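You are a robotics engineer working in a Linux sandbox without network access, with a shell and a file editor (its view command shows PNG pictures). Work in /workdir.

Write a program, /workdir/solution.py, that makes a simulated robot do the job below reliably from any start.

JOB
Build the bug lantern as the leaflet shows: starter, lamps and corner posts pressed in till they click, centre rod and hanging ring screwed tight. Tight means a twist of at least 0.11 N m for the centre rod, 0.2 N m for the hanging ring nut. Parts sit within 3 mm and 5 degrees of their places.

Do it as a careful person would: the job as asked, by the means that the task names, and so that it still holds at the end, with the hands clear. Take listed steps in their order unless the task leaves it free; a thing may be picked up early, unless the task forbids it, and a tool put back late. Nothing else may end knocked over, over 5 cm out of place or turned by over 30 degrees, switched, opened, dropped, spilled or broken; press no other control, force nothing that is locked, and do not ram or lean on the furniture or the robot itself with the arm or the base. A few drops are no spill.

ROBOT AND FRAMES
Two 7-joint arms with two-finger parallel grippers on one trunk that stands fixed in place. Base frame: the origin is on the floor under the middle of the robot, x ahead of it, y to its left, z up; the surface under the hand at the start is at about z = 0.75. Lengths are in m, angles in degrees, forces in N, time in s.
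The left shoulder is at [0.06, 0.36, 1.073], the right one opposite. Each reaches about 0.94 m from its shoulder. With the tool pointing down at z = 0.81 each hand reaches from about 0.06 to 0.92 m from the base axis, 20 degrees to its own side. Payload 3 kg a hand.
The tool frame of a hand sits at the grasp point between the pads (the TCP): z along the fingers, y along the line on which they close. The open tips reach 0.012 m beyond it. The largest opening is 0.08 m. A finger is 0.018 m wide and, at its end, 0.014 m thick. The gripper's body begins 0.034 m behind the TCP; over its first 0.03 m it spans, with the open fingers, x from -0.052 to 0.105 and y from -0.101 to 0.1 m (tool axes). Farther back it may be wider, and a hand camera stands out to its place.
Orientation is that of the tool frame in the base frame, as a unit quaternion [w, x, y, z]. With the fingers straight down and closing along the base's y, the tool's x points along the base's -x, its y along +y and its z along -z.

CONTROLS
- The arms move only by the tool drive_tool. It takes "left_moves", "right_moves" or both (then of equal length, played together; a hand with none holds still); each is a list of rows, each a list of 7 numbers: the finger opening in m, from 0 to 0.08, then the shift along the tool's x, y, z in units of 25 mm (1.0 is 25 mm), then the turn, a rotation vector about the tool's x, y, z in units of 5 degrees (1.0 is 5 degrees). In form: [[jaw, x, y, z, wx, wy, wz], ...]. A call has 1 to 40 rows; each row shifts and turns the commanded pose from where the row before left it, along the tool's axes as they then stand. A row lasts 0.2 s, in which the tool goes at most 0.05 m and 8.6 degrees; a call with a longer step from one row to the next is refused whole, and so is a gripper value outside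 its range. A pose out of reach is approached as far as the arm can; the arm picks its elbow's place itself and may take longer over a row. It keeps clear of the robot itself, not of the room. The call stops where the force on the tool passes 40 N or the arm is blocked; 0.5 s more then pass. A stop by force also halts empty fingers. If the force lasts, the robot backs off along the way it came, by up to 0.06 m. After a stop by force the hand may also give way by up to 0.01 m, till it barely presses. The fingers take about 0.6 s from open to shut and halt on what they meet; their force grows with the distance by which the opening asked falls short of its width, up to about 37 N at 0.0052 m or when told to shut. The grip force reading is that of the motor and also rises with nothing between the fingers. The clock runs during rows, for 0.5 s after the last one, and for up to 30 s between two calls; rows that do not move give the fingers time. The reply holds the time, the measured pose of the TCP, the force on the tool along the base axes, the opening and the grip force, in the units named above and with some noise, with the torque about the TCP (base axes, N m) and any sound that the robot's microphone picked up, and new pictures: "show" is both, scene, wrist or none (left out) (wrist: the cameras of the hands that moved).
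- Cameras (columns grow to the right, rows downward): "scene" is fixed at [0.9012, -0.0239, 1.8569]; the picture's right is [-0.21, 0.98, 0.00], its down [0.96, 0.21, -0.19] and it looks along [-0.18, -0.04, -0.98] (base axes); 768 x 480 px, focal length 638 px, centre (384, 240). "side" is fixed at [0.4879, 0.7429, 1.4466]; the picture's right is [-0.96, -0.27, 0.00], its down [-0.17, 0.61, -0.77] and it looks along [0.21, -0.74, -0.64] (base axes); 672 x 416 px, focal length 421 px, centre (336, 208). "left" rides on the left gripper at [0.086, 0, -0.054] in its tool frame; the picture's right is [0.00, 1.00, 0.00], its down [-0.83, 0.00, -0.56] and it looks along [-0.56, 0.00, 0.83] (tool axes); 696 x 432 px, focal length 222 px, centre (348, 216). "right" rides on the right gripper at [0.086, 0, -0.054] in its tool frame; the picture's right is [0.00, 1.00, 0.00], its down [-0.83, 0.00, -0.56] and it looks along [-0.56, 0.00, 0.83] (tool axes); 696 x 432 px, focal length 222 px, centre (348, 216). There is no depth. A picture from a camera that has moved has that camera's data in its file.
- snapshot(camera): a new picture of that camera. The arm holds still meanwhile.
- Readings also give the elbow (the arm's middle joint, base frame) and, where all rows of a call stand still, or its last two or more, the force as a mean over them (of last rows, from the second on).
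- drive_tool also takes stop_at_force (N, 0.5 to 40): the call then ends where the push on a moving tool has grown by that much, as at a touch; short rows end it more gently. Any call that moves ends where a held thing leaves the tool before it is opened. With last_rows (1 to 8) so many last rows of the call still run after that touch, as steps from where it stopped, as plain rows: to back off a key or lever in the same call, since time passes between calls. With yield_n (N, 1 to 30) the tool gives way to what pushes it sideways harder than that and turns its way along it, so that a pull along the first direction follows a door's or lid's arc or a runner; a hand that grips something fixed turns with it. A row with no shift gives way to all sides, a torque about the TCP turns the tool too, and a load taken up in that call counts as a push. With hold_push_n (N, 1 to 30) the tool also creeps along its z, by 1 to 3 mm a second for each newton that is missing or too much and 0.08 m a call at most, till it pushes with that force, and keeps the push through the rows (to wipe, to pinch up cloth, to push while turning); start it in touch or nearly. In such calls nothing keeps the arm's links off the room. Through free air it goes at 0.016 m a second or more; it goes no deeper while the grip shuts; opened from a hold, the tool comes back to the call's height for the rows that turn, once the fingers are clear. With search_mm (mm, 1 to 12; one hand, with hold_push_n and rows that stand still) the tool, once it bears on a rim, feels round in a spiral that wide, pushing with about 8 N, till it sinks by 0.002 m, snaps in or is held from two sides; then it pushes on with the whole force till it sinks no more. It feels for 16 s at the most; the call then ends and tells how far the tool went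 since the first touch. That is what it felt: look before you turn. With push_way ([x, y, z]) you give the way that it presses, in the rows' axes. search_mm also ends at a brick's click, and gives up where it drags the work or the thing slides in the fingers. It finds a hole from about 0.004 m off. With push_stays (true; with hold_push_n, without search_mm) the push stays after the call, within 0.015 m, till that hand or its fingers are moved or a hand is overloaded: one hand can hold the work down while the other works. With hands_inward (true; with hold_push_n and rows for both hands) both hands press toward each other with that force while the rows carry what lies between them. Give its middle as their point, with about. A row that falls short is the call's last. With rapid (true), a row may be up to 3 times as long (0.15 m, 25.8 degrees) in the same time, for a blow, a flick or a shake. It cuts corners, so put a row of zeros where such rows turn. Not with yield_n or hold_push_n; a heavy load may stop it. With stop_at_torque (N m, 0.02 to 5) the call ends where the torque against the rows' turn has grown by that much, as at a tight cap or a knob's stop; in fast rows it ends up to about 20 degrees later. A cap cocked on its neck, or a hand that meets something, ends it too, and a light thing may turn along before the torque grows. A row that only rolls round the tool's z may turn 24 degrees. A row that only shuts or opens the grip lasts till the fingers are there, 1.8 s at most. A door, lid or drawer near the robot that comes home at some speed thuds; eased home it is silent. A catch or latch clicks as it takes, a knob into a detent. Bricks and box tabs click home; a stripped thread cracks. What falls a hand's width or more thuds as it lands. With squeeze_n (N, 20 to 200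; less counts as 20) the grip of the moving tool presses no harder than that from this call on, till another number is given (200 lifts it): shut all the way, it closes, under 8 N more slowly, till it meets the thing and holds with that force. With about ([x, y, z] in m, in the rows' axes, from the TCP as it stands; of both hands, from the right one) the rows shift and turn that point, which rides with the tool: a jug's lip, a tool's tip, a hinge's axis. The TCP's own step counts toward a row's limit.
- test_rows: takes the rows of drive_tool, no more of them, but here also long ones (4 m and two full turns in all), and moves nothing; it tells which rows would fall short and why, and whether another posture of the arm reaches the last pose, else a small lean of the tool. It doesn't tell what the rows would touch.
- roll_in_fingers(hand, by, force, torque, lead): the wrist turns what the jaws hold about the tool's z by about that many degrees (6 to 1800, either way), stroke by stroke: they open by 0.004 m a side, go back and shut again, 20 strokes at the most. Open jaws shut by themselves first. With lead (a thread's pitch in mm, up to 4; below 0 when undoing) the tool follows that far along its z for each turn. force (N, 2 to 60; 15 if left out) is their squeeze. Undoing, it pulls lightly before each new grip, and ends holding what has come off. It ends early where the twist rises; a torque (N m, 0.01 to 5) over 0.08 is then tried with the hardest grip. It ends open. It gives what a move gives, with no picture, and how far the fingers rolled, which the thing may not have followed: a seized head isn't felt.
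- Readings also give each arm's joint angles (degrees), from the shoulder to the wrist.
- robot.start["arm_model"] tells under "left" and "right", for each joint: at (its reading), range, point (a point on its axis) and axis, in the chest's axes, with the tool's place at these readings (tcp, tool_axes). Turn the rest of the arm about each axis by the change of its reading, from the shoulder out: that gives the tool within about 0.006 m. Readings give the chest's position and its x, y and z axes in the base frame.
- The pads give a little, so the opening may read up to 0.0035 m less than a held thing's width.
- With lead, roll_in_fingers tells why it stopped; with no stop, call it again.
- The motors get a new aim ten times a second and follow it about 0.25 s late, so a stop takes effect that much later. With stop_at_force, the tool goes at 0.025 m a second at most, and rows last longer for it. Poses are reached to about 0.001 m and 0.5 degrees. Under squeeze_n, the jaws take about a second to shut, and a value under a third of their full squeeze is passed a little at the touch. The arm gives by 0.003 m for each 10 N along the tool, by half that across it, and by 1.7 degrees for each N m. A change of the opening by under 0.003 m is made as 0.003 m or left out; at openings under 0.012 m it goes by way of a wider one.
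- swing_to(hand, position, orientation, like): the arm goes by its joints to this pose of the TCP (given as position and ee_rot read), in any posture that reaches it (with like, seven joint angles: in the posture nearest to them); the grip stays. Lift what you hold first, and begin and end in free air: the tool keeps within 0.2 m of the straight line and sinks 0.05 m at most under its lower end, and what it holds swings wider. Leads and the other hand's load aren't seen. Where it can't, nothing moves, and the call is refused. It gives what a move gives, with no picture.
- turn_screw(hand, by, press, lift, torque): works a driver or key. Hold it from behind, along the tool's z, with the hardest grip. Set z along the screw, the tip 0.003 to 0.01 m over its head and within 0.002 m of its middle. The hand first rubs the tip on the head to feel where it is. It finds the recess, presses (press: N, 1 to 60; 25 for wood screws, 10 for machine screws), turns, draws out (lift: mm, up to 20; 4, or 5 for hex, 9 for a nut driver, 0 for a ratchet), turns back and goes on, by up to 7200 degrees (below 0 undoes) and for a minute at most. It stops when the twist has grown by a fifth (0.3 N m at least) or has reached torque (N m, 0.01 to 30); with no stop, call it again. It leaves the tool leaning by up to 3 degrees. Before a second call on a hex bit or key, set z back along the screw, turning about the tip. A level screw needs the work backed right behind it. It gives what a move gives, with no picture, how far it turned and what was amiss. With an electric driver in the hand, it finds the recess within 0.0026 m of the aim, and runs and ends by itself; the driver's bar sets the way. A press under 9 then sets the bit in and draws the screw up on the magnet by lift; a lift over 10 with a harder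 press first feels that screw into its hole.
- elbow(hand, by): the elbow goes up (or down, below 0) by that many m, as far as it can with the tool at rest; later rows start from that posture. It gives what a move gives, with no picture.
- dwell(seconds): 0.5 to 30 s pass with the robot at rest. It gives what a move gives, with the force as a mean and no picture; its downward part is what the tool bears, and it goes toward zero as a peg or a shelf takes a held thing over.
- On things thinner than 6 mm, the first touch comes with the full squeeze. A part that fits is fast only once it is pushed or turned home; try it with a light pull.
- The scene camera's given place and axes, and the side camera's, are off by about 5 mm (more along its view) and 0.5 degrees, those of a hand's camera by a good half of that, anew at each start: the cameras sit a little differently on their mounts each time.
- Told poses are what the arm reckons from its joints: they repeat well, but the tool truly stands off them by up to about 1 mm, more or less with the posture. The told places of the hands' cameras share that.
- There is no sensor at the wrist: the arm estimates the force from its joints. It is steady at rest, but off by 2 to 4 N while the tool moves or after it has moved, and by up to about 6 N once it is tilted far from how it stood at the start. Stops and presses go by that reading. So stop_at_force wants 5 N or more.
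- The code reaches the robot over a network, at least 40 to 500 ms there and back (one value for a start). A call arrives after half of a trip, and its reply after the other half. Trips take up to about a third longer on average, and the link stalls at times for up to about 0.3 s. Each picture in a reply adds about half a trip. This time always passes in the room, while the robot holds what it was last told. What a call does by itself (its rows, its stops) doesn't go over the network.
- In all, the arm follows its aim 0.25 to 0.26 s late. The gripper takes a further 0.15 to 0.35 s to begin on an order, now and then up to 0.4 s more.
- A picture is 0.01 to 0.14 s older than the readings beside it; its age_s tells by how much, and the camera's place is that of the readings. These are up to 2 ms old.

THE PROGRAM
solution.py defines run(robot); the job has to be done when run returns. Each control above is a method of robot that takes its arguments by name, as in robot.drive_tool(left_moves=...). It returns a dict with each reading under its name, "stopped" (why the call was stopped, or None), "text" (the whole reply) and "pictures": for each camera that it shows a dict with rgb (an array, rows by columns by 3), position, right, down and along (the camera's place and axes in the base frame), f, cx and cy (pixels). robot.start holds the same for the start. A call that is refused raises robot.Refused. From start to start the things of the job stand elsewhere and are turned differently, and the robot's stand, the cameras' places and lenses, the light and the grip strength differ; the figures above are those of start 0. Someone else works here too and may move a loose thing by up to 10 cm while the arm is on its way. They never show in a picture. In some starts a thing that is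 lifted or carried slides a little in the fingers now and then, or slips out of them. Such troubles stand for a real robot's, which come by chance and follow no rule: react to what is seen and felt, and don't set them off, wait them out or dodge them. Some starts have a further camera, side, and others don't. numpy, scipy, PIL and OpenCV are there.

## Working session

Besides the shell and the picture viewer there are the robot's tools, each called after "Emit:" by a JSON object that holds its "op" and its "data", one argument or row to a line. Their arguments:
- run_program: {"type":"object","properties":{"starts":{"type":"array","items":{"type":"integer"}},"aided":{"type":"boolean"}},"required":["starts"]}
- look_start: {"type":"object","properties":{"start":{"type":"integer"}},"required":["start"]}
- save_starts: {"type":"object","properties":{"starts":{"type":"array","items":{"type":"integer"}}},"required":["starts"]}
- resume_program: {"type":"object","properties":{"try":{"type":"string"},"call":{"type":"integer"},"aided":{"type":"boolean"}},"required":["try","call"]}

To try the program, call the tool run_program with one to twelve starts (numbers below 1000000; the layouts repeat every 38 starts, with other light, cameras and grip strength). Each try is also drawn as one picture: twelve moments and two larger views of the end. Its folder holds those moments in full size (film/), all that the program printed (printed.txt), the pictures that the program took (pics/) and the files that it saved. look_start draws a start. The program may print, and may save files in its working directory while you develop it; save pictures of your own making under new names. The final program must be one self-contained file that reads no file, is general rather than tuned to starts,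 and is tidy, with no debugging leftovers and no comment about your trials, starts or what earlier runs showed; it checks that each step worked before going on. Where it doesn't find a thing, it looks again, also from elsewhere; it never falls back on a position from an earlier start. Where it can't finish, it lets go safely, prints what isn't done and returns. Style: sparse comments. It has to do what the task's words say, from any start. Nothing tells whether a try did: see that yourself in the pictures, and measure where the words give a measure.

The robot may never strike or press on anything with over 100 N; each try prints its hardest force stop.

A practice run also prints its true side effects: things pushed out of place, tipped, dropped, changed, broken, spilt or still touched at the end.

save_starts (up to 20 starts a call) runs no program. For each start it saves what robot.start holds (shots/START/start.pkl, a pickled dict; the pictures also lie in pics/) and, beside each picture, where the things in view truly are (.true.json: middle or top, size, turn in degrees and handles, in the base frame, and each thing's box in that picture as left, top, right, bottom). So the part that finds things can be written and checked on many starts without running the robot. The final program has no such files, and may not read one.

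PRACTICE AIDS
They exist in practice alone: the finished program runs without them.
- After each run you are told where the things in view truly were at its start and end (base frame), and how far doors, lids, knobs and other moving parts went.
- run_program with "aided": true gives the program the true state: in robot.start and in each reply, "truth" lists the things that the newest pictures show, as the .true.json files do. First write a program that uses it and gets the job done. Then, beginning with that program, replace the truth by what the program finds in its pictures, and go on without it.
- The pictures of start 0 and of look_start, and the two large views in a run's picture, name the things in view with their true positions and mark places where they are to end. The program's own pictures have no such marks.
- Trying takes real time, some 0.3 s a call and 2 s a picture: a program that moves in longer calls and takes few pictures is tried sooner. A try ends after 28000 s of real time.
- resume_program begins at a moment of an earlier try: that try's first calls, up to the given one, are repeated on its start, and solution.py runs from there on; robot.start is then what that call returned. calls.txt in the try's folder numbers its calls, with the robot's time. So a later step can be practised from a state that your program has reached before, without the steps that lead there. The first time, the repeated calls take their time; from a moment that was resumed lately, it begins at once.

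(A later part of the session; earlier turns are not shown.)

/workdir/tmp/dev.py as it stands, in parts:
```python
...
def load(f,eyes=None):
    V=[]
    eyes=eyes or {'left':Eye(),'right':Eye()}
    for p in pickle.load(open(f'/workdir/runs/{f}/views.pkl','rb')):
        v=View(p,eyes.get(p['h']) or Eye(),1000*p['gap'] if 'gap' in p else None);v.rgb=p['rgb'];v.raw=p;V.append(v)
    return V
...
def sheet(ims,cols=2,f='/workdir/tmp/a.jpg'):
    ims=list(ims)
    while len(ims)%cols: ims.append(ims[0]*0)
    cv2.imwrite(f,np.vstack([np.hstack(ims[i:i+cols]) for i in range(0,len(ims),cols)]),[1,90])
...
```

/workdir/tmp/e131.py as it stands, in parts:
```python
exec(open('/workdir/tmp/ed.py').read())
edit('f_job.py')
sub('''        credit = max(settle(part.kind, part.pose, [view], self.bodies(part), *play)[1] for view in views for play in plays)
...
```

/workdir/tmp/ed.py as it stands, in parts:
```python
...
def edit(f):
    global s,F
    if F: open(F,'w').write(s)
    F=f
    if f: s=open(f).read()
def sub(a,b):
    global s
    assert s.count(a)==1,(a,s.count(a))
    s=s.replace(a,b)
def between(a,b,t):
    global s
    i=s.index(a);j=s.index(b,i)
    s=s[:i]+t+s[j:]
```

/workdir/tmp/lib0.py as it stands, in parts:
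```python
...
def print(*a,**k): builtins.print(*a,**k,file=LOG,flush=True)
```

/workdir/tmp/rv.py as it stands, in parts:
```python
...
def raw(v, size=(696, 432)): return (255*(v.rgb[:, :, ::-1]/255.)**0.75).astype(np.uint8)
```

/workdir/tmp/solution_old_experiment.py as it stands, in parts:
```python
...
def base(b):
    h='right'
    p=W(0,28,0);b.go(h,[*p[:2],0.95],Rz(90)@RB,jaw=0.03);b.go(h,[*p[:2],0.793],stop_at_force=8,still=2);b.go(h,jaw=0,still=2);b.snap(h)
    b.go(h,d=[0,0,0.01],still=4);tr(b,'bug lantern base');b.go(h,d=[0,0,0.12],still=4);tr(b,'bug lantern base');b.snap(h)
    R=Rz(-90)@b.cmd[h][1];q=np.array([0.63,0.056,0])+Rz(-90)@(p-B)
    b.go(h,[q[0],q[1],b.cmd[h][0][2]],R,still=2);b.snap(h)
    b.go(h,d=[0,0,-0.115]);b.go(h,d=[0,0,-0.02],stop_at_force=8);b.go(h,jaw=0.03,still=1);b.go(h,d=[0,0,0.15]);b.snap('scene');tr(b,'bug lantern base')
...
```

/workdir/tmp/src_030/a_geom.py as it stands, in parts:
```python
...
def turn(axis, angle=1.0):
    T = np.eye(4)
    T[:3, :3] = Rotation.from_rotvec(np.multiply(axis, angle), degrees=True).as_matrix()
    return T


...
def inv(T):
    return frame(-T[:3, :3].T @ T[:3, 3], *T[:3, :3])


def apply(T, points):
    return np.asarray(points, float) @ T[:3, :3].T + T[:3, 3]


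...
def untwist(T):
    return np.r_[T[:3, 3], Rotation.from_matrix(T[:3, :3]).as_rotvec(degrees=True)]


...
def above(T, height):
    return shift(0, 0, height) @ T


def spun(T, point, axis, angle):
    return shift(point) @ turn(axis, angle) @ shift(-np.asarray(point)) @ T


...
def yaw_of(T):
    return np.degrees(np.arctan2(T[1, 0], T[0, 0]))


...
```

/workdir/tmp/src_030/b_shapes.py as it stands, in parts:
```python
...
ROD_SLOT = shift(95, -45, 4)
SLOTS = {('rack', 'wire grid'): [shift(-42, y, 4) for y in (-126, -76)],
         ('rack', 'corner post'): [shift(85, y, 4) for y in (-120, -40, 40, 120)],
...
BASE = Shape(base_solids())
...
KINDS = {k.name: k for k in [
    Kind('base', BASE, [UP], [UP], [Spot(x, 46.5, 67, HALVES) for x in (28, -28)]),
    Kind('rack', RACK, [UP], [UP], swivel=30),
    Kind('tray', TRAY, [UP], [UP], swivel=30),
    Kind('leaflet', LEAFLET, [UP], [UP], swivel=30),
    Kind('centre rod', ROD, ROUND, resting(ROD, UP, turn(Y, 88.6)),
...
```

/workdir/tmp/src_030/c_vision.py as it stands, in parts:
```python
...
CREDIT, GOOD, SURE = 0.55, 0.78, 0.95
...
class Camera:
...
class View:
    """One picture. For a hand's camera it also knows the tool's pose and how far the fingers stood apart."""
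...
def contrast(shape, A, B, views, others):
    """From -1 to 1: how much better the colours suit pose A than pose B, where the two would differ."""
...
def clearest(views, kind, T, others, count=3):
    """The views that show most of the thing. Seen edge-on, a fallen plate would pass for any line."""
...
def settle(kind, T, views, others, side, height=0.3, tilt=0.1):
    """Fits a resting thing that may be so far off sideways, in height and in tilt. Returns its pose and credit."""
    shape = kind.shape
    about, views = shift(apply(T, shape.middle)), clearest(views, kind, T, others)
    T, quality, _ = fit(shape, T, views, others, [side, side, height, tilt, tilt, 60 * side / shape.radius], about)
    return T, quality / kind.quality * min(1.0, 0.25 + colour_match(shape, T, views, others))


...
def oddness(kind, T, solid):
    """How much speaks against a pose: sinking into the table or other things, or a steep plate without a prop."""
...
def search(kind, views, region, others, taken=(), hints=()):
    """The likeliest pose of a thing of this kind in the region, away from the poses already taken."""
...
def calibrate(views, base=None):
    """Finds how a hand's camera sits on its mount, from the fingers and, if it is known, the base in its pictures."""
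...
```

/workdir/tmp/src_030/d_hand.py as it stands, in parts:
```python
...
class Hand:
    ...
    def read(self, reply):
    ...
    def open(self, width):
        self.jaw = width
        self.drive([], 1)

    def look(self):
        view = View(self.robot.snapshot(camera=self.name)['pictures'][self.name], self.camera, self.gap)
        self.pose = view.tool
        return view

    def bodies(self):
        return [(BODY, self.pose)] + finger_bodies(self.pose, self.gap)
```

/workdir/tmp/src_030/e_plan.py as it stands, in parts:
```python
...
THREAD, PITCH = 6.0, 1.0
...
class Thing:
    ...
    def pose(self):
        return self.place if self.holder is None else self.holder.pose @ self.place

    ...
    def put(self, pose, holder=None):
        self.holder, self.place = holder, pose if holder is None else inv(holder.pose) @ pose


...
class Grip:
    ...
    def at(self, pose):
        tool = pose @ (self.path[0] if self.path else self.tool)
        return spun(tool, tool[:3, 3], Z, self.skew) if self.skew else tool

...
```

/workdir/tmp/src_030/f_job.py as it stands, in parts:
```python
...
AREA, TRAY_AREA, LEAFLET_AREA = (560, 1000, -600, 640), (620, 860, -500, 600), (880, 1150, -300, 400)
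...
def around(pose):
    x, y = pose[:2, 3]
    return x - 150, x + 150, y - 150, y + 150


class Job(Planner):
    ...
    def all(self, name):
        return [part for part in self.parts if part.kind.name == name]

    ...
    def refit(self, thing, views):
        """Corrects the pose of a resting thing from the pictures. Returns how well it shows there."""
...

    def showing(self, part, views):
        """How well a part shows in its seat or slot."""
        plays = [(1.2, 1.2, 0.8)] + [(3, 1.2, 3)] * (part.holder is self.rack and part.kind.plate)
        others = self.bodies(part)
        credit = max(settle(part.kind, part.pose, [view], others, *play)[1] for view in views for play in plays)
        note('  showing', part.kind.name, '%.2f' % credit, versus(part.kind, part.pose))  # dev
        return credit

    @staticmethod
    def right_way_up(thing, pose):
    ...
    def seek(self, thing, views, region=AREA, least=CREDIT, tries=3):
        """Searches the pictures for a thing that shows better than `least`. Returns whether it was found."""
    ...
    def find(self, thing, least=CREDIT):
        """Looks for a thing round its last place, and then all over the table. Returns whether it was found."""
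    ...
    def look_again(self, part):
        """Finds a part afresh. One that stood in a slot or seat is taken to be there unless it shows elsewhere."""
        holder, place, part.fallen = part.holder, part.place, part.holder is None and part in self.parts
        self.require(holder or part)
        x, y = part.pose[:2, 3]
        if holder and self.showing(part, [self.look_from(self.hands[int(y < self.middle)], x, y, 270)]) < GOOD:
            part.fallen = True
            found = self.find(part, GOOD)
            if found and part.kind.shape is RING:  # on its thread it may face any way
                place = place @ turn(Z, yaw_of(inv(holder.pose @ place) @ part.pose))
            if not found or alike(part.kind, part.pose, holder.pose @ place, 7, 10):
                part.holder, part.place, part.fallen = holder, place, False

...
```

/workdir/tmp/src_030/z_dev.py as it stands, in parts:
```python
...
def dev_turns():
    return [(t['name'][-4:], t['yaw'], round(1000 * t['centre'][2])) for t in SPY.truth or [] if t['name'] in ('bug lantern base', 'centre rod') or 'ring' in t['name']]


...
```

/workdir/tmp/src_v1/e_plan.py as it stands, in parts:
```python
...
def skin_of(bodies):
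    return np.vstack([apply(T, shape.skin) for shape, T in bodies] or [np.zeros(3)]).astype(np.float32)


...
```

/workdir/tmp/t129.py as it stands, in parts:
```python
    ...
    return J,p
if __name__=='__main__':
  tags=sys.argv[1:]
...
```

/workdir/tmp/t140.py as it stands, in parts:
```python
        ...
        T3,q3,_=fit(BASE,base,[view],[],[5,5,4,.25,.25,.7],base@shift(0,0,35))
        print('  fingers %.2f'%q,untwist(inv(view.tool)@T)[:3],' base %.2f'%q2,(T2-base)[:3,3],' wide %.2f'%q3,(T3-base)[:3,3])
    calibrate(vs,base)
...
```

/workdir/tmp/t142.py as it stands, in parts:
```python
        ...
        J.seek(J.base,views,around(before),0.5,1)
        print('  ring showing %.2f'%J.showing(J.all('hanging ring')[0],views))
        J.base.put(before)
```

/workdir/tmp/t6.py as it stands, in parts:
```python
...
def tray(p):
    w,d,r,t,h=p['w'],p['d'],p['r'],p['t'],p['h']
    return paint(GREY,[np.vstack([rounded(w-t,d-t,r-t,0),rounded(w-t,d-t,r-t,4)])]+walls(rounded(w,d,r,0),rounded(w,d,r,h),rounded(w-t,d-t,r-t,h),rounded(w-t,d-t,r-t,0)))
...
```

```bash
cd /workdir; head -3 runs/030_start1040/calls.txt | cut -c1-250; ls runs/030_start1040/pics | wc -l; ls runs/030_start1040/pics | sed -n '1,6p'; grep -n -i "click" runs/030_start1044/calls.txt | head -3 | cut -c1-200; awk '/snapshot/' runs/030_start1040/calls.txt | cut -c1-60 | tr '\n' ';' | sed 's/snapshot//g; s/  */ /g' | cut -c1-3000
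```

```text
1 4.3 s drive_tool
2 4.5 s snapshot
3 7.2 s drive_tool
282
000_left.json
000_left.png
000_right.json
000_right.png
000_scene.json
000_scene.png
2 4.5 s ;4 7.4 s ;6 10.7 s ;9 17.1 s ;11 19.8 s ;13 23.2 s ;16 64.0 s ;27 79.0 s ;30 89.9 s ;32 95.0 s ;34 100.1 s ;37 114.7 s ;40 126.5 s ;42 131.6 s ;45 146.2 s ;47 151.3 s ;50 162.7 s ;58 177.9 s ;59 178.3 s ;65 188.0 s ;66 188.4 s ;69 198.7 s ;71 202.5 s ;138 317.6 s ;153 341.0 s ;161 359.5 s ;162 359.9 s ;164 361.9 s ;165 362.2 s ;174 374.3 s ;175 374.6 s ;177 381.7 s ;184 390.2 s ;186 405.7 s ;193 418.1 s ;195 421.0 s ;197 426.9 s ;208 443.3 s ;210 446.2 s ;212 451.1 s ;214 459.0 s ;216 466.9 s ;224 481.4 s ;225 481.7 s ;227 483.6 s ;228 484.0 s ;237 494.0 s ;238 494.3 s ;240 501.0 s ;247 509.6 s ;249 530.6 s ;256 544.0 s ;258 546.9 s ;260 552.8 s ;268 575.4 s ;269 575.7 s ;281 589.2 s ;282 589.5 s ;285 605.3 s ;293 621.4 s ;294 621.7 s ;299 627.7 s ;300 628.0 s ;303 640.5 s ;305 643.0 s ;308 654.7 s ;310 657.2 s ;312 660.1 s ;314 665.0 s ;316 672.9 s ;318 707.7 s ;320 710.5 s ;322 714.0 s ;325 722.3 s ;327 725.1 s ;329 728.4 s ;332 767.6 s ;340 783.8 s ;341 784.1 s ;346 790.5 s ;347 790.8 s ;349 799.2 s ;351 802.0 s ;353 806.9 s ;355 814.8 s ;359 838.9 s ;361 841.6 s ;363 846.5 s ;365 854.4 s ;369 875.8 s ;371 878.5 s ;373 883.4 s ;375 891.3 s ;379 912.4 s ;381 915.0 s ;383 919.9 s ;385 927.8 s ;389 945.9 s ;391 948.6 s ;393 953.4 s ;395 961.3 s ;399 983.8 s ;401 986.5 s ;403 991.3 s ;405 999.2 s ;409 1019.7 s ;411 1022.4 s ;413 1027.3 s ;415 1035.2 s ;419 1060.8 s ;421 1063.5 s ;423 1068.3 s ;425 1076.2 s ;429 1097.4 s ;431 1100.1 s ;433 1105.0 s ;435 1112.9 s ;439 1135.2 s ;441 1137.9 s ;443 1142.7 s ;445 1150.6 s ;449 1170.5 s ;451 1173.2 s ;453 1178.1 s ;455 1185.9 s ;459 1206.4 s ;461 1209.1 s ;463 1214.0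 s ;465 1221.9 s ;469 1241.6 s ;471 1244.2 s ;473 1249.1 s ;475 1257.0 s ;479 1277.3 s ;481 1279.9 s ;483 1284.8 s ;485 1292.7 s ;
```

View /workdir/runs/030_start1040/film.png

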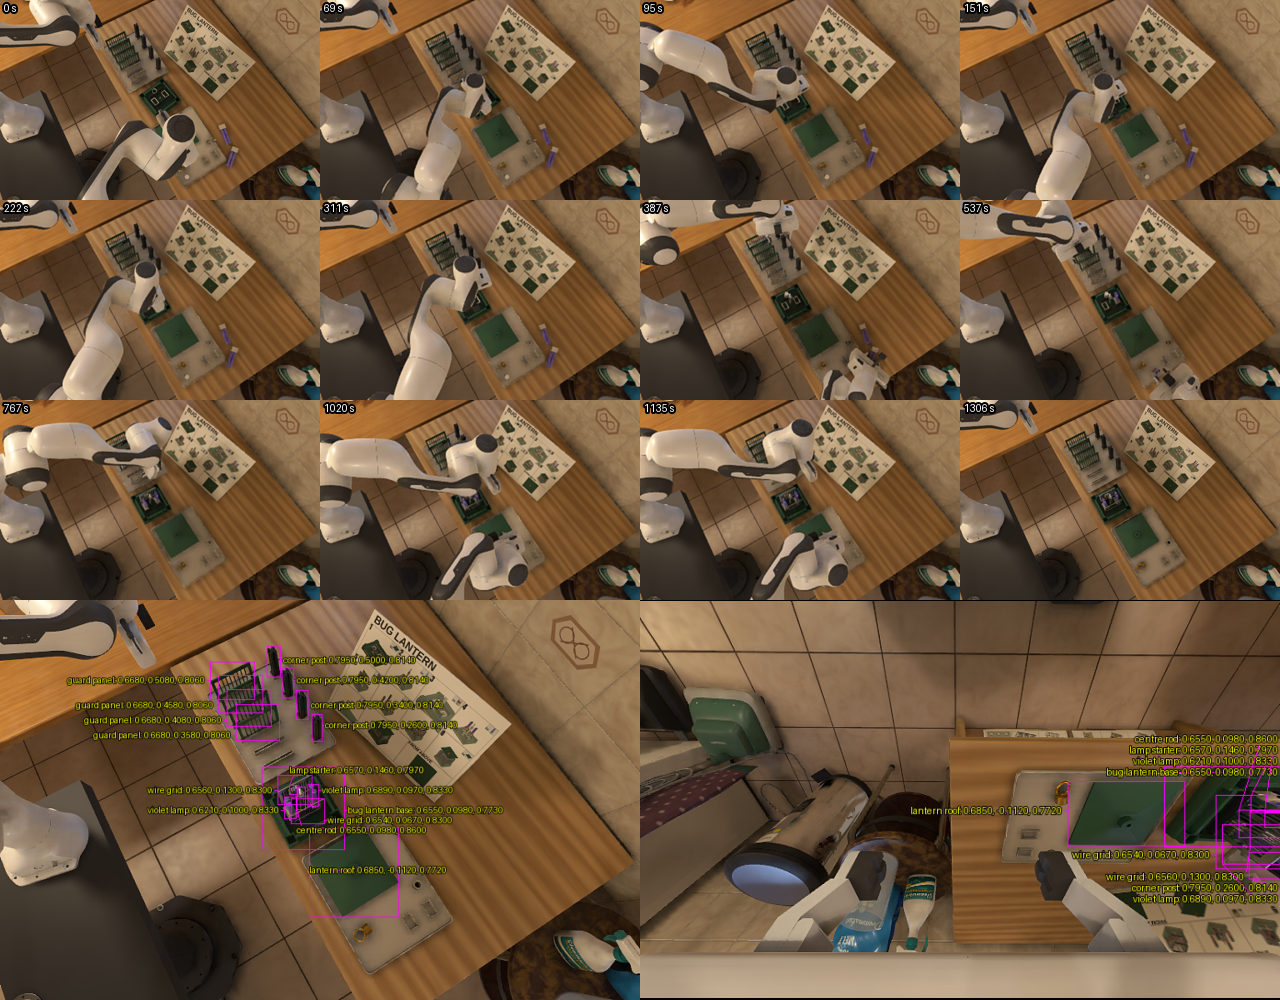

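```bash
cd /workdir/runs/030_start1040 && ls pics/*.png | sed 's/pics\///; s/.png//' | tr '\n' ' ' | cut -c1-1500; echo; cat pics/060_*.json | cut -c1-700; echo; sed -n 286,350p calls.txt | tr '\n' ';' | sed 's/drive_tool/d/g; s/snapshot/SNAP/g'
```

```text
000_left 000_right 000_scene 000_side 002_left 005_left 007_left 011_right 013_right 016_right 021_right 034_right 038_left 041_left 044_left 049_left 053_right 056_right 060_right 063_right 067_right 076_right 077_left 084_right 085_left 089_right 091_right 166_right 182_right 191_right 192_left 194_right 195_left 205_right 206_left 208_right 216_right 218_right 226_right 228_right 230_right 242_right 244_right 246_right 249_right 251_right 259_right 260_left 263_right 264_left 273_right 274_left 276_right 284_right 286_right 294_right 296_right 298_right 307_right 308_left 320_right 321_left 325_left 333_left 334_right 339_left 340_right 344_right 346_right 349_left 351_left 353_left 355_left 358_left 360_left 363_left 365_left 368_right 370_right 372_right 376_left 384_left 385_right 390_left 391_right 393_left 395_left 397_left 400_left 404_left 406_left 408_left 410_left 415_left 417_left 419_left 421_left 426_left 428_left 430_left 432_left 436_left 438_left 440_left 443_left 447_left 449_left 451_left 453_left 458_left 460_left 462_left 464_left 468_left 470_left 472_left 475_left 479_left 481_left 483_left 485_left 490_left 492_left 494_left 496_left 500_left 502_left 504_left 506_left 511_left 513_left 515_left 517_left 521_left 523_left 525_left 527_left 532_left 534_left 536_left 538_left 

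{"position": [0.719, 0.085, 0.9941], "right": [-0.0028, -1.0, 0.0066], "down": [-0.8273, 0.006, 0.5617], "along": [-0.5618, -0.0038, -0.8273], "f": 222.4, "cx": 348.0, "cy": 216.0, "age_s": 0.047}

286 605.7 s test_rows;287 607.0 s d;288 608.0 s d;289 610.5 s d;290 611.8 s d;291 615.6 s d;292 621.1 s d;293 621.4 s SNAP;294 621.7 s SNAP;295 623.6 s d;296 624.8 s d;297 626.1 s d;298 627.5 s d;299 627.7 s SNAP;300 628.0 s SNAP;301 635.7 s d;302 640.3 s d;303 640.5 s SNAP;304 642.7 s d;305 643.0 s SNAP;306 649.4 s d;307 654.5 s d;308 654.7 s SNAP;309 657.0 s d;310 657.2 s SNAP;311 659.9 s d;312 660.1 s SNAP;313 664.8 s d;314 665.0 s SNAP;315 672.6 s d;316 672.9 s SNAP;317 707.5 s d;318 707.7 s SNAP;319 710.3 s d;320 710.5 s SNAP;321 713.8 s d;322 714.0 s SNAP;323 718.3 s d;324 722.0 s d;325 722.3 s SNAP;326 724.9 s d;327 725.1 s SNAP;328 728.2 s d;329 728.4 s SNAP;330 733.1 s d;331 767.4 s d;332 767.6 s SNAP;333 768.2 s test_rows;334 769.7 s d;335 770.6 s d;336 773.1 s d;337 774.5 s d;338 779.0 s d;339 783.6 s d;340 783.8 s SNAP;341 784.1 s SNAP;342 786.0 s d;343 787.3 s d;344 788.9 s d;345 790.3 s d;346 790.5 s SNAP;347 790.8 s SNAP;348 799.0 s d;349 799.2 s SNAP;350 801.8 s d;
```

```bash
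cd /workdir/tmp; cat > fp.py <<'EOF'
exec(open('rv.py').read())
import json
def note(*a): pass
def versus(*a): return ''
def log_fit(job,thing,pose,credit,what='refit'):
    if pose is not None: print('   ',what,thing.kind.name,'%.2f'%credit,pose[:3,3].round(1),'z',(100*pose[:3,2]).round(),'yaw %.1f'%yaw_of(pose))
CAMS={h:Camera() for h in('left','right')}
def pic(run,n,gap=80):
    f,=glob.glob(f'/workdir/runs/{run}/pics/{n:03d}_[lr]*.png') if n else None
    p=json.load(open(f[:-3]+'json')); p['rgb']=cv2.imread(f)[:,:,::-1].copy()
    v=View(p,CAMS[f.split('_')[-1][:-4]],gap); v.rgb=p['rgb']; v.n=n
    return v
def fresh_job(n):
    d=pickle.load(open(f'/workdir/shots/{n%38}/start.pkl','rb'))
    return Job(type('R',(),{'start':d,'Refused':Exception}))
EOF
cat > t145.py <<'EOF'
exec(open('fp.py').read())
run='030_start1040'
ims=[]
for n in (339,340,349,351,390,391,393,395):
    v=pic(run,n); im=raw(v)[20:350,60:636].copy(); cv2.putText(im,str(n),(5,20),0,0.6,(0,255,255),2); ims.append(im)
sheet(ims)
EOF
python3 t145.py
```

```text
(no output)
```

View /workdir/tmp/a.jpg

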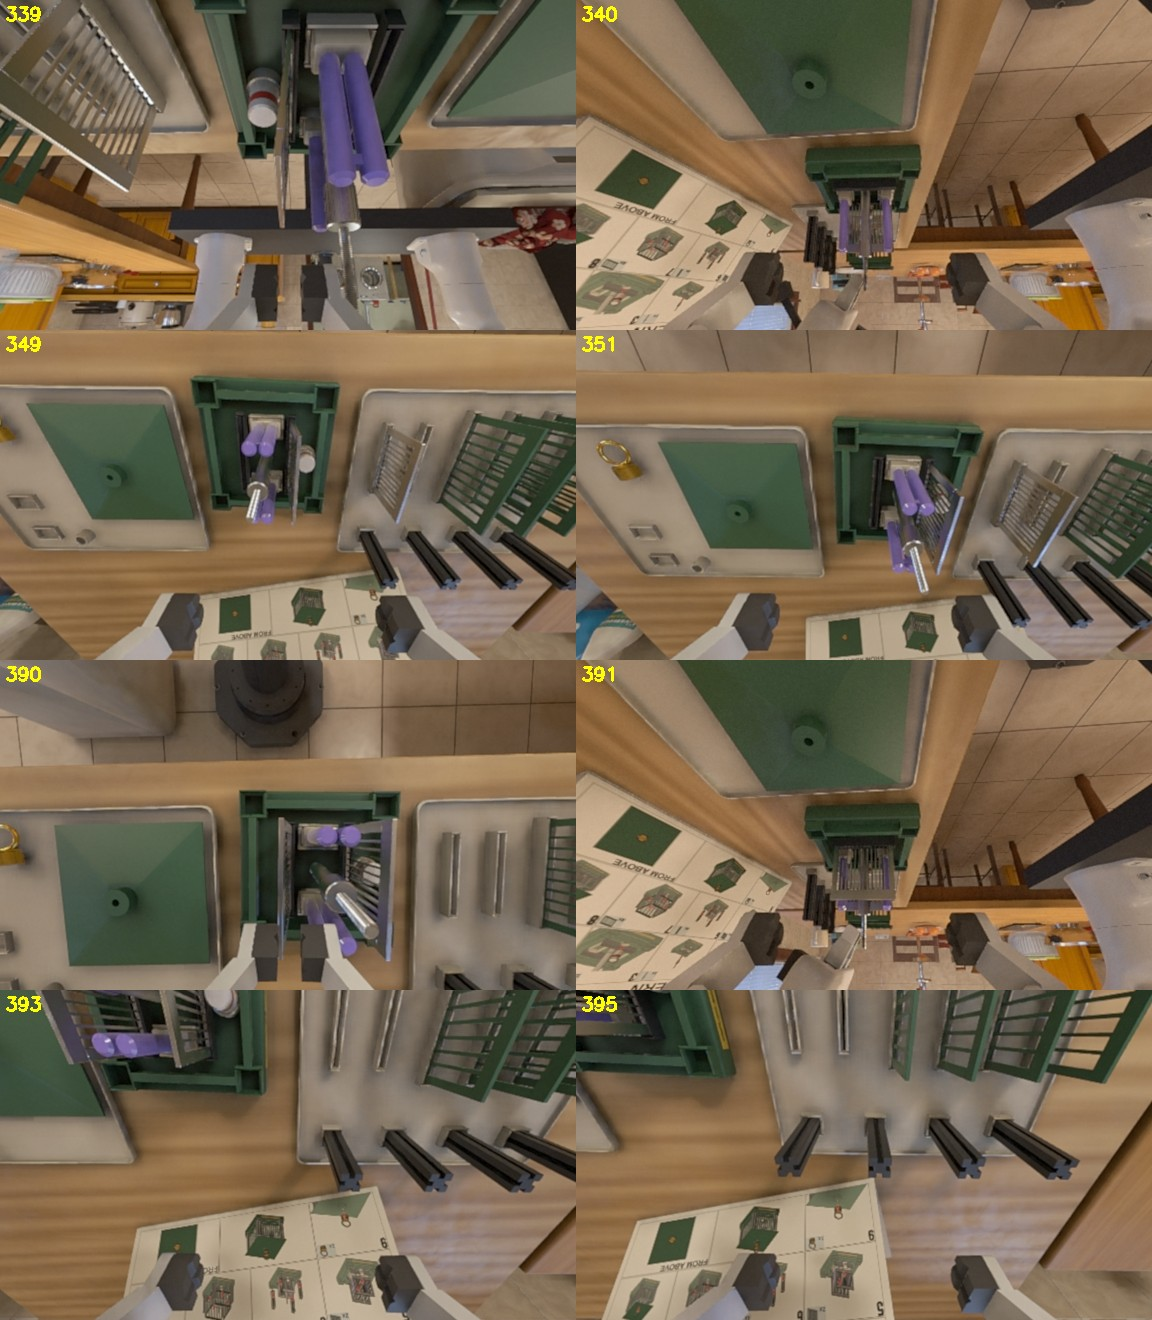

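```bash
cd /workdir/tmp; grep -n "^def settle" -A16 ../src/c_vision.py; cat > t146.py <<'EOF'
exec(open('fp.py').read())
run='030_start1040'
J=fresh_job(1040)
for h in J.hands: h.camera=CAMS[h.name]
sv=[pic(run,n) for n in (2,5,7,11,13,16)]
for v in (sv[0],sv[3]): calibrate([v])
J.base.put(at(655,98,750,178))
tl=[pic(run,n) for n in (38,41,44,49)]; tr_=[pic(run,n) for n in (53,56,60,63)]
J.refit(J.base,tl)
if contrast(BASE,J.base.pose,J.base.pose@turn(Z,180),tl,[])<0: J.base.put(J.base.pose@turn(Z,180)); print('turned')
calibrate(tl,J.base.pose); calibrate(tr_,J.base.pose); J.refit(J.base,tl)
J.rack.put(at(710,380,750)); J.tray.put(at(710,-180,750)); J.all('roof')[0].put(at(685,-112,754))
J.refit(J.rack,sv[:3]); J.refit(J.tray,sv[3:])
for name in ('centre rod','starter','lamp'):
    for p,seat in zip(J.all(name),KINDS[name].seats): p.holder,p.place,p.done=J.base,seat,True
J.all('centre rod')[0].place=above(KINDS['centre rod'].seats[0],-THREAD)
g0,g1=J.all('wire grid')
if g0.pose[1,3]<g1.pose[1,3]: g0,g1=g1,g0
seat=max(KINDS['wire grid'].seats,key=lambda s:(J.base.pose@s)[1,3])
g0.holder,g0.place=J.base,seat
if __name__=='__main__':
  for ns in ((339,9),(340,80),(349,80),(351,80),(353,80)):
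    v=pic(run,*ns)
    print(ns,'showing %.2f'%J.showing(g0,[v]),'wide %.2f'%settle(g0.kind,g0.pose,[v],J.bodies(g0),3,1.2,3)[1],
      'leaned',['%.2f'%settle(g0.kind,g0.pose@turn(X,a),[v],J.bodies(g0),1.2,1.2,0.8)[1] for a in (-3,3)])
  g0.fallen=True
  V=[pic(run,n) for n in (351,353,355,358)]
  P=g0.pose
  print('near',J.seek(g0,V,around(g0.pose),GOOD))
  g0.holder,g0.place,g0.fallen=J.base,seat,True
  V=[pic(run,n) for n in (360,363,365,368,370,372)]
  print('round',J.seek(g0,V,AREA,GOOD))
EOF
OMP_NUM_THREADS=1 python3 t146.py
```

```text
369:def settle(kind, T, views, others, side, height=0.3, tilt=0.1):
370-    """Fits a resting thing that may be so far off sideways, in height and in tilt. Returns its pose and credit."""
371-    shape = kind.shape
372-    about, views = shift(apply(T, shape.middle)), clearest(views, kind, T, others)
373-    T, quality, _ = fit(shape, T, views, others, [side, side, height, tilt, tilt, 60 * side / shape.radius], about)
374-    return T, quality / kind.quality * min(1.0, 0.25 + colour_match(shape, T, views, others))
375-
376-
377-def track(kind, T, views, others, sides=(1.5, 4, 9)):
378-    """Fits a resting thing near its pose, casting wider until it shows clearly."""
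379-    best, tilt = (T, 0.0), kind.rocks if T[2, 2] < 0.999 else 0.1
380-    for side in sides:
381-        found = settle(kind, T, views, others, side, 0.3 + tilt * kind.shape.radius / 200, tilt)
382-        if side > 2:
383-            found = settle(kind, found[0], views, others, 1.2, 0.3, tilt / 2)
384-        best = found if found[1] > best[1] + 0.04 else best
385-        if best[1] > SURE:
    refit base 1.04 [653.2 101.2 749.6] z [  0.  -0. 100.] yaw 179.8
    refit base 1.06 [653.2 101.2 749.5] z [  0.  -0. 100.] yaw 179.9
    refit rack 1.01 [710.  380.  749.8] z [ -0.  -0. 100.] yaw -0.1
    refit tray 0.94 [ 711.6 -182.2  749.3] z [ -0.   0. 100.] yaw -0.1
(339, 9) showing 0.71 wide 0.93 leaned ['0.90', '0.43']
(340, 80) showing 0.64 wide 0.54 leaned ['0.48', '0.51']
(349, 80) showing 0.49 wide 1.18 leaned ['0.68', '0.53']
(351, 80) showing 0.56 wide 0.62 leaned ['0.55', '0.52']
(353, 80) showing 0.66 wide 0.67 leaned ['0.71', '0.45']
    seek wire grid 0.67 [587.4 219.9 805.2] z [ -1.  99. -14.] yaw -121.5
    seek wire grid 0.61 [684.3 230.6 791.6] z [-100.    1.    5.] yaw -96.2
    seek wire grid 0.69 [676.3 347.9 779.5] z [  -1. -100.    3.] yaw -0.7
near False
    seek wire grid 0.54 [669.7 309.8 750.1] z [ -2. -14.  99.] yaw -0.2
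    seek wire grid 0.58 [926.9 238.2 792.3] z [-21.  98.   1.] yaw -168.1
    seek wire grid 0.59 [926.5 238.1 792.7] z [-22.  98.   0.] yaw -167.9
round False
```

```bash
cd /workdir/tmp; sed -i "s/^if __name__=='__main__':/J.refit(J.base,[pic(run,349),pic(run,351)]); J.refit(J.base,[pic(run,349),pic(run,351)])\nif __name__=='__main__':/" t146.py; cat >> t146.py <<'EOF'
  for rep in range(3):
    g0.holder,g0.place,g0.fallen=J.base,seat,True
    print('near',J.seek(g0,[pic(run,n) for n in (351,353,355,358)],around(P),GOOD))
EOF
OMP_NUM_THREADS=1 python3 t146.py; sed -n '/^def search/,/^def calibrate/p' ../src/c_vision.py
```

```text
    refit base 1.04 [653.2 101.2 749.6] z [  0.  -0. 100.] yaw 179.8
    refit base 1.06 [653.2 101.2 749.5] z [  0.  -0. 100.] yaw 179.9
    refit rack 1.01 [710.  380.  749.8] z [ -0.  -0. 100.] yaw -0.1
    refit tray 0.94 [ 711.6 -182.2  749.3] z [ -0.   0. 100.] yaw -0.1
    refit base 0.91 [654.6  98.9 749.6] z [  0.  -0. 100.] yaw 178.4
    refit base 0.92 [654.6  98.5 749.7] z [  0.  -0. 100.] yaw 178.1
(339, 9) showing 0.57 wide 0.54 leaned ['0.90', '0.48']
(340, 80) showing 0.60 wide 0.46 leaned ['0.63', '0.42']
(349, 80) showing 0.39 wide 1.26 leaned ['0.63', '0.22']
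(351, 80) showing 0.53 wide 0.57 leaned ['0.57', '0.44']
(353, 80) showing 0.54 wide 0.79 leaned ['0.89', '0.42']
    seek wire grid 0.70 [672.5 347.8 779.7] z [  -0. -100.    2.] yaw -0.2
    seek wire grid 0.67 [603.6 311.4 815.1] z [  -1. -100.   -7.] yaw 171.5
    seek wire grid 0.71 [675.7 333.5 805.8] z [ -0. -82. -57.] yaw 1.5
near False
    seek wire grid 0.58 [927.1 238.  792.4] z [-22.  98.  -0.] yaw -167.1
    seek wire grid 0.55 [666.2 311.  750.4] z [ -1. -16.  99.] yaw -0.3
    seek wire grid 0.56 [665.9 311.  750.5] z [ -0. -16.  99.] yaw -0.0
round False
    seek wire grid 0.70 [674.2 345.9 811.3] z [  2. -93. -36.] yaw 3.3
    seek wire grid 0.73 [667.5 333.6 805.5] z [ -0. -84. -54.] yaw 1.2
    seek wire grid 0.67 [583.2 275.5 758.8] z [17. 27. 95.] yaw -87.2
near False
    seek wire grid 0.69 [635.7 255.  852. ] z [ 18.   4. -98.] yaw -10.2
    seek wire grid 0.61 [587.8 224.9 789.8] z [ 2. 97. 24.] yaw 116.6
    seek wire grid 0.69 [664.9 347.5 777. ] z [  -0. -100.    7.] yaw -0.3
near False
    seek wire grid 0.73 [667.5 333.6 805.4] z [ -0. -85. -53.] yaw 0.8
    seek wire grid 0.67 [675.7 333.5 805.7] z [  0. -81. -59.] yaw 0.6
    seek wire grid 0.66 [721.3 292.3 785.1] z [-100.   -3.    3.] yaw -89.1
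near False
def search(kind, views, region, others, taken=(), hints=()):
    """The likeliest pose of a thing of this kind in the region, away from the poses already taken."""
    shape, solid, tried, best = kind.shape, skin_of(others), [], (None, 0.0)
    spacing = 8 + np.ptp(shape.skin[:, :2], axis=0).min() / 2
    sigmas = [(3 + shape.radius / 35, 1.5, 60 / shape.radius), (1.8, 1, 60 / shape.radius)]

    def better(T):
        for sigma in [(5, 6, 6), (3, 3, 3), (1.5, 1.5, 1.5)] if kind.propped else sigmas:
            T, credit = settle(kind, T, views, others, *sigma)
        if kind.propped and credit > best[1]:
            worst = min(settle(kind, T, [view], others, 0.5)[1] for view in clearest(views, kind, T, others))
            credit = 0.6 * credit + 0.4 * worst
        credit *= 1 - min(0.5, oddness(kind, T, solid))
        return (T, credit) if credit > best[1] and not any(alike(kind, T, S, spacing, 180) for S in taken) else best

    for T in [*hints, *(plate_seeds if kind.plate else seeds)(kind, views, region, others)]:
        nearby = [S for S in tried if alike(kind, T, S, shape.radius, 180)]
        if (len(nearby) > 5 + 10 * kind.propped or any(alike(kind, T, S, spacing, 180) for S in taken)
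                or any(alike(kind, T, S, 8 + shape.radius / 20, 20 - 10 * kind.propped) for S in nearby)):
            continue
        tried.append(T)
        best = better(T)
        enough = 4 if best[1] > SURE + 0.15 else 8 if best[1] > GOOD + 0.15 * kind.propped else 20 + 10 * kind.propped
        if len(tried) - len(hints) >= enough:
            break
    for k in range(12 * kind.propped):
        if best[0] is not None and (k < 3 or best[1] < SURE + 0.1):
            jolt = twist(RNG.normal(size=6) * [4, 4, 6, 7, 7, 7])
            jolt = jolt @ (turn(Y, k % 2 * 90) if kind.plate else turn(Z, k % 2 * RNG.uniform(0, 180)))
            best = better(best[0] @ shift(shape.middle) @ jolt @ shift(-shape.middle))
    return best


def calibrate(views, base=None):
```

```bash
cd /workdir/tmp; grep -n "^def oddness" -A16 ../src/c_vision.py; grep -n "def vacancies" -A8 ../src/e_plan.py; sed -n 351,367p ../src/c_vision.py; cat > t147.py <<'EOF'
exec(open('t146.py').read().split("if __name__")[0])
V=[pic(run,n) for n in (351,353,355,358)]
kind=g0.kind.fallen; others=J.bodies(g0); solid=skin_of(others)
for a in (0,0,-3,-3):
    T=g0.pose@turn(X,a)
    for sigma in [(5,6,6),(3,3,3),(1.5,1.5,1.5)]:
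        T,c=settle(kind,T,V,others,*sigma)
    cl=clearest(V,kind,T,others)
    print(a,'%.2f'%c,untwist(inv(g0.pose)@T).round(1),[(v.n,round(settle(kind,T,[v],others,0.5)[1],2)) for v in cl],'odd %.2f'%oddness(kind,T,solid))
print([(v.n,round(settle(g0.kind,g0.pose@turn(X,-3),[v],others,1.2,1.2,.8)[1],2),round(settle(g0.kind,g0.pose@turn(X,-4),[v],others,1.2,1.2,.8)[1],2)) for v in V+[pic(run,349),pic(run,339,9)]])
v=pic(run,349)
for k in range(4):
    T,c=settle(g0.kind,g0.pose,[v],others,3,1.2,3); print('%.2f'%c,untwist(inv(g0.pose)@T).round(1))
EOF
OMP_NUM_THREADS=1 python3 t147.py | tail -9
```

```text
390:def oddness(kind, T, solid):
391-    """How much speaks against a pose: sinking into the table or other things, or a steep plate without a prop."""
392-    shape, local = kind.shape, apply(inv(T), solid)
393-    lowest = apply(T, shape.skin)[:, 2].min()
394-    sunk = max(0, TABLE - 3 - lowest) / 20 * kind.propped
395-    if not kind.plate:
396-        return sunk + shape.holds(local, 2.5) / 60
397-    local, half = local - shape.middle, shape.high.max(0) - shape.middle
398-    over = (abs(local - 8 * np.sign(T[2, 1]) * Y) < half - [6, -4, 18]).all(1)
399-    props = (abs(local) < half + 4).all(1) & (solid[:, 2] > lowest + 13)
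400-    return sunk + over.sum() / 60 + 0.25 * (abs(T[2, 1]) < 0.85 and not props.any())
401-
402-
403-def search(kind, views, region, others, taken=(), hints=()):
404-    """The likeliest pose of a thing of this kind in the region, away from the poses already taken."""
405-    shape, solid, tried, best = kind.shape, skin_of(others), [], (None, 0.0)
406-    spacing = 8 + np.ptp(shape.skin[:, :2], axis=0).min() / 2
361:    def vacancies(self, kind, holder):
362-        """The free seats or slots for a part of this kind, in the holder's frame."""
363-        seats = kind.seats if holder is self.base else SLOTS.get((holder.kind.name, kind.name), ())
364-        taken = [t.place for t in self.things if t.holder is holder and t.kind.name == kind.name]
365-        return [seat for seat in seats if all(np.linalg.norm((seat - T)[:2, 3]) > 12 for T in taken)]
366-
367-    def placings(self, hand, part, grips, holder, seats=None):
368-        """For each grip, the easiest way to set the part into a free seat of the base or the rack, or None."""
369-        kind = part.kind
def clearest(views, kind, T, others, count=3):
    """The views that show most of the thing. Seen edge-on, a fallen plate would pass for any line."""
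    shape = kind.shape
    points = apply(T, shape.skin[RNG.integers(len(shape.skin), size=60)] * 0.9 + 0.1 * shape.middle)

    def facing(view):
        return abs(unit(points.mean(0) - view.camera[:3, 3]) @ T[:3, 1])

    def merit(view):
        pixels = view.project(points)
        depth, _, _, owner = view.meets(pixels, [(shape, T)] + others)
        return ((owner == 0) * view.shows(pixels) / depth).sum()

    if kind.plate and kind.propped:
        views = [v for k, v in enumerate(sorted(views, key=facing, reverse=True)) if k < 2 or facing(v) > 0.3]
    return views if len(views) <= count else sorted(views, key=merit)[-count:]

0 0.65 [-0.  -0.4  0.4 -3.5 -0.  -0. ] [(358, np.float64(0.51)), (355, np.float64(0.89)), (351, np.float64(0.54))] odd 0.25
0 0.67 [-0.2 -0.4  0.4 -3.5  0.   0. ] [(358, np.float64(0.56)), (355, np.float64(0.96)), (351, np.float64(0.55))] odd 0.25
-3 0.65 [-0.1 -0.4  0.4 -3.5 -0.   0. ] [(358, np.float64(0.61)), (355, np.float64(0.92)), (351, np.float64(0.55))] odd 0.25
-3 0.64 [-0.1 -0.4  0.4 -3.5  0.1 -0. ] [(358, np.float64(0.53)), (355, np.float64(0.97)), (351, np.float64(0.52))] odd 0.25
[(351, np.float64(0.54), np.float64(0.53)), (353, np.float64(0.78), np.float64(0.79)), (355, np.float64(0.95), np.float64(0.99)), (358, np.float64(0.61), np.float64(0.67)), (349, np.float64(0.59), np.float64(0.63)), (339, np.float64(0.83), np.float64(0.94))]
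1.26 [-0.1 10.1  0.2  2.6 -0.2 -0.2]
0.63 [-1.6 -1.2  0.1 -4.1  0.9 -0. ]
1.25 [ 1.3 10.1  0.6  2.6  1.4 -0.2]
0.65 [-0.2 -1.2  0.3 -4.  -0.  -0.1]
```

```bash
cd /workdir && python3 - <<'EOF'
import glob,re
for f in sorted(glob.glob('runs/0[12][0-9]_start*/log.txt')):
    if f[5:8] not in('015','025','028','029','014','013','012'): continue
    last=[];part=''
    for l in open(f):
        m=re.search(r'(PICK|PLACE|HAND OVER|LAY) (\w+ ?\w*)|(line up|lowered|LET FALL)',l)
        if m: last=(l.split()[1],m[0][:22])
        if 'SETBACK' in l and 'left the tool' in l:
            print(f[5:8]+'_'+f.split('start')[1].split('/')[0],last[1],'+%ds'%(int(l.split()[1])-int(last[0])),re.search(r'row \d+',l)[0],end=' | ')
EOF
```

```text
012_113 PLACE guard panel +2s row 4 | 012_78 PLACE centre rod +2s row 4 | 012_78 PLACE centre rod +2s row 5 | 013_11 PLACE corner post +1s row 4 | 014_13 PLACE wire grid +2s row 4 | 014_14 PICK lamp right +15s row 3 | 014_14 PICK lamp right +23s row 3 | 014_18 HAND OVER corner post +2s row 5 | 014_2 PICK lamp right +29s row 3 | 014_21 PLACE centre rod +2s row 4 | 014_9 LAY lamp  +19s row 5 | 015_1004 PLACE lamp right +2s row 4 | 015_1007 PLACE lamp right +1s row 4 | 015_1007 PLACE guard panel +2s row 4 | 015_1010 PLACE corner post +6s row 4 | 015_1011 PICK lamp right +18s row 3 | 015_1011 PLACE wire grid +2s row 3 | 025_1018 PLACE centre rod +1s row 5 | 025_1018 PLACE guard panel +1s row 4 | 025_1018 PICK hanging ring +16s row 3 | 025_1019 PLACE wire grid +2s row 4 | 025_1020 PLACE lamp right +1s row 3 | 025_1020 PLACE lamp right +1s row 4 | 025_1020 PLACE wire grid +1s row 3 | 028_1024 PLACE guard panel +2s row 4 | 028_1024 PLACE roof right +1s row 3 | 028_1025 PLACE hanging ring +4s row 15 | 028_1027 PLACE guard panel +1s row 4 | 028_1028 PLACE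 guard panel +2s row 3 | 028_1029 PLACE lamp right +1s row 5 | 028_1029 PLACE hanging ring +1s row 4 | 028_1031 PLACE roof left +2s row 7 | 028_1031 PLACE roof left +2s row 4 | 
```

```bash
cd /workdir/src && python3 - <<'EOF'
exec(open('/workdir/tmp/ed.py').read())
edit('f_job.py')
between("""    def showing(self, part, views):""","""        note('  showing'""","""    def showing(self, part, views):
        \"\"\"How well a part shows in its seat or slot, where a plate may lean.\"\"\"
        kind, pose, others = part.kind, part.pose, self.bodies(part)
        foot = apply(pose, kind.shape.middle) - kind.shape.middle[2] * Z
        plays = [(lean, 1.2, 1.2, 0.8) for lean in ((0, 3.5, -3.5) if kind.plate else (0,))]
        plays += [(0, 3, 1.2, 3)] * (part.holder is self.rack and kind.plate)
        credit = max(settle(kind, spun(pose, foot, pose[:3, 0], lean), [view], others, *play)[1]
                     for view in views for lean, *play in plays)
""")
sub("""            found = self.find(part, GOOD)
""","""            found = self.find(part, SURE if holder is self.base and part.kind.fastening != 'screw' else GOOD)
""")
edit(None)
EOF
sed -n '/def showing/,/return credit/p' f_job.py; grep -n "^def spun" -A3 a_geom.py; cd ../tmp; cat > t148.py <<'EOF'
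exec(open('t146.py').read().split("if __name__")[0])
print('grid 1',[round(J.showing(g0,[pic(run,339,9),pic(run,340)]),2) for _ in range(5)])
g1.holder,g1.place=J.base,[s for s in KINDS['wire grid'].seats if s is not seat][0]
print('grid 2 absent',[round(J.showing(g1,[pic(run,*n)]),2) for n in ((339,9),(340,80),(349,80),(351,80))])
print('grid 2',[round(J.showing(g1,[pic(run,390,9),pic(run,391)]),2) for _ in range(5)])
EOF
OMP_NUM_THREADS=1 python3 t148.py | tail -3; cd ..; python3 - <<'EOF'
import glob,re,collections,numpy as np
v=collections.defaultdict(list)
for f in glob.glob('/workdir/runs/02[589]_start*/log.txt')+glob.glob('/workdir/runs/015_start*/log.txt'):
    armed=False
    for l in open(f):
        if ' lowered ' in l: armed=True
        m=re.search(r'showing (.*?) ([\d.]+)',l)
        if m and armed: v[m[1]].append(float(m[2])); armed=False
for k,x in v.items(): print(k,len(x),np.sort(x)[:8],'median',np.median(x))
EOF
```

```text
    def showing(self, part, views):
        """How well a part shows in its seat or slot, where a plate may lean."""
        kind, pose, others = part.kind, part.pose, self.bodies(part)
        foot = apply(pose, kind.shape.middle) - kind.shape.middle[2] * Z
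        plays = [(lean, 1.2, 1.2, 0.8) for lean in ((0, 3.5, -3.5) if kind.plate else (0,))]
        plays += [(0, 3, 1.2, 3)] * (part.holder is self.rack and kind.plate)
        credit = max(settle(kind, spun(pose, foot, pose[:3, 0], lean), [view], others, *play)[1]
                     for view in views for lean, *play in plays)
        note('  showing', part.kind.name, '%.2f' % credit, versus(part.kind, part.pose))  # dev
        return credit
72:def spun(T, point, axis, angle):
73-    return shift(point) @ turn(axis, angle) @ shift(-np.asarray(point)) @ T
74-
75-
grid 1 [np.float64(0.95), np.float64(0.96), np.float64(0.9), np.float64(0.9), np.float64(0.97)]
grid 2 absent [np.float64(0.29), np.float64(0.63), np.float64(0.19), np.float64(0.22)]
grid 2 [np.float64(1.08), np.float64(1.18), np.float64(1.2), np.float64(1.2), np.float64(1.14)]
centre rod 39 [0.67 0.77 0.78 0.8  0.8  0.83 0.85 0.86] median 1.0
starter 38 [1.17 1.21 1.22 1.25 1.26 1.27 1.27 1.27] median 1.415
lamp 76 [1.09 1.18 1.18 1.19 1.19 1.19 1.21 1.21] median 1.3050000000000002
wire grid 74 [0.43 0.53 0.57 0.61 0.62 0.71 0.73 0.75] median 1.2650000000000001
corner post 144 [0.94 0.95 0.98 0.99 1.   1.03 1.04 1.07] median 1.295
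guard panel 147 [0.99 1.01 1.03 1.06 1.08 1.09 1.13 1.13] median 1.37
roof 36 [0.88 0.96 0.97 0.97 0.98 0.98 0.99 0.99] median 1.04
hanging ring 35 [0.48 1.03 1.05 1.07 1.07 1.07 1.08 1.08] median 1.14
```

```bash
cd /workdir; cat tmp/build.sh; tmp/build.sh final; python3 tmp/lint.py; diff solution.py tmp/final_030.py; wc -l solution.py
```

```text
#!/bin/bash
cd /workdir
if [ "$1" = final ]; then cat src/[a-f]_*.py | grep -v '# dev$' > solution.py; else cat src/[a-f]_*.py src/z_dev.py $1 > solution.py; fi
python3 -m py_compile solution.py && wc -l solution.py
2309 solution.py
unused top ['run']
attrs stored never read set()
undefined top side
undefined top s
undefined top c
undefined top b
undefined top a
undefined top y
undefined top roll
undefined top dip
undefined top x
undefined top z
undefined top T
undefined top lying
undefined top k
120 2309
1700,1706c1700,1703
<         """How well a part shows in its seat or slot, where a plate may lean."""
<         kind, pose, others = part.kind, part.pose, self.bodies(part)
<         foot = apply(pose, kind.shape.middle) - kind.shape.middle[2] * Z
<         plays = [(lean, 1.2, 1.2, 0.8) for lean in ((0, 3.5, -3.5) if kind.plate else (0,))]
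<         plays += [(0, 3, 1.2, 3)] * (part.holder is self.rack and kind.plate)
<         credit = max(settle(kind, spun(pose, foot, pose[:3, 0], lean), [view], others, *play)[1]
<                      for view in views for lean, *play in plays)
---
>         """How well a part shows in its seat or slot."""
>         plays = [(1.2, 1.2, 0.8)] + [(3, 1.2, 3)] * (part.holder is self.rack and part.kind.plate)
>         others = self.bodies(part)
>         credit = max(settle(part.kind, part.pose, [view], others, *play)[1] for view in views for play in plays)
1830c1827
<             found = self.find(part, SURE if holder is self.base and part.kind.fastening != 'screw' else GOOD)
---
>             found = self.find(part, GOOD)
2309 solution.py
```

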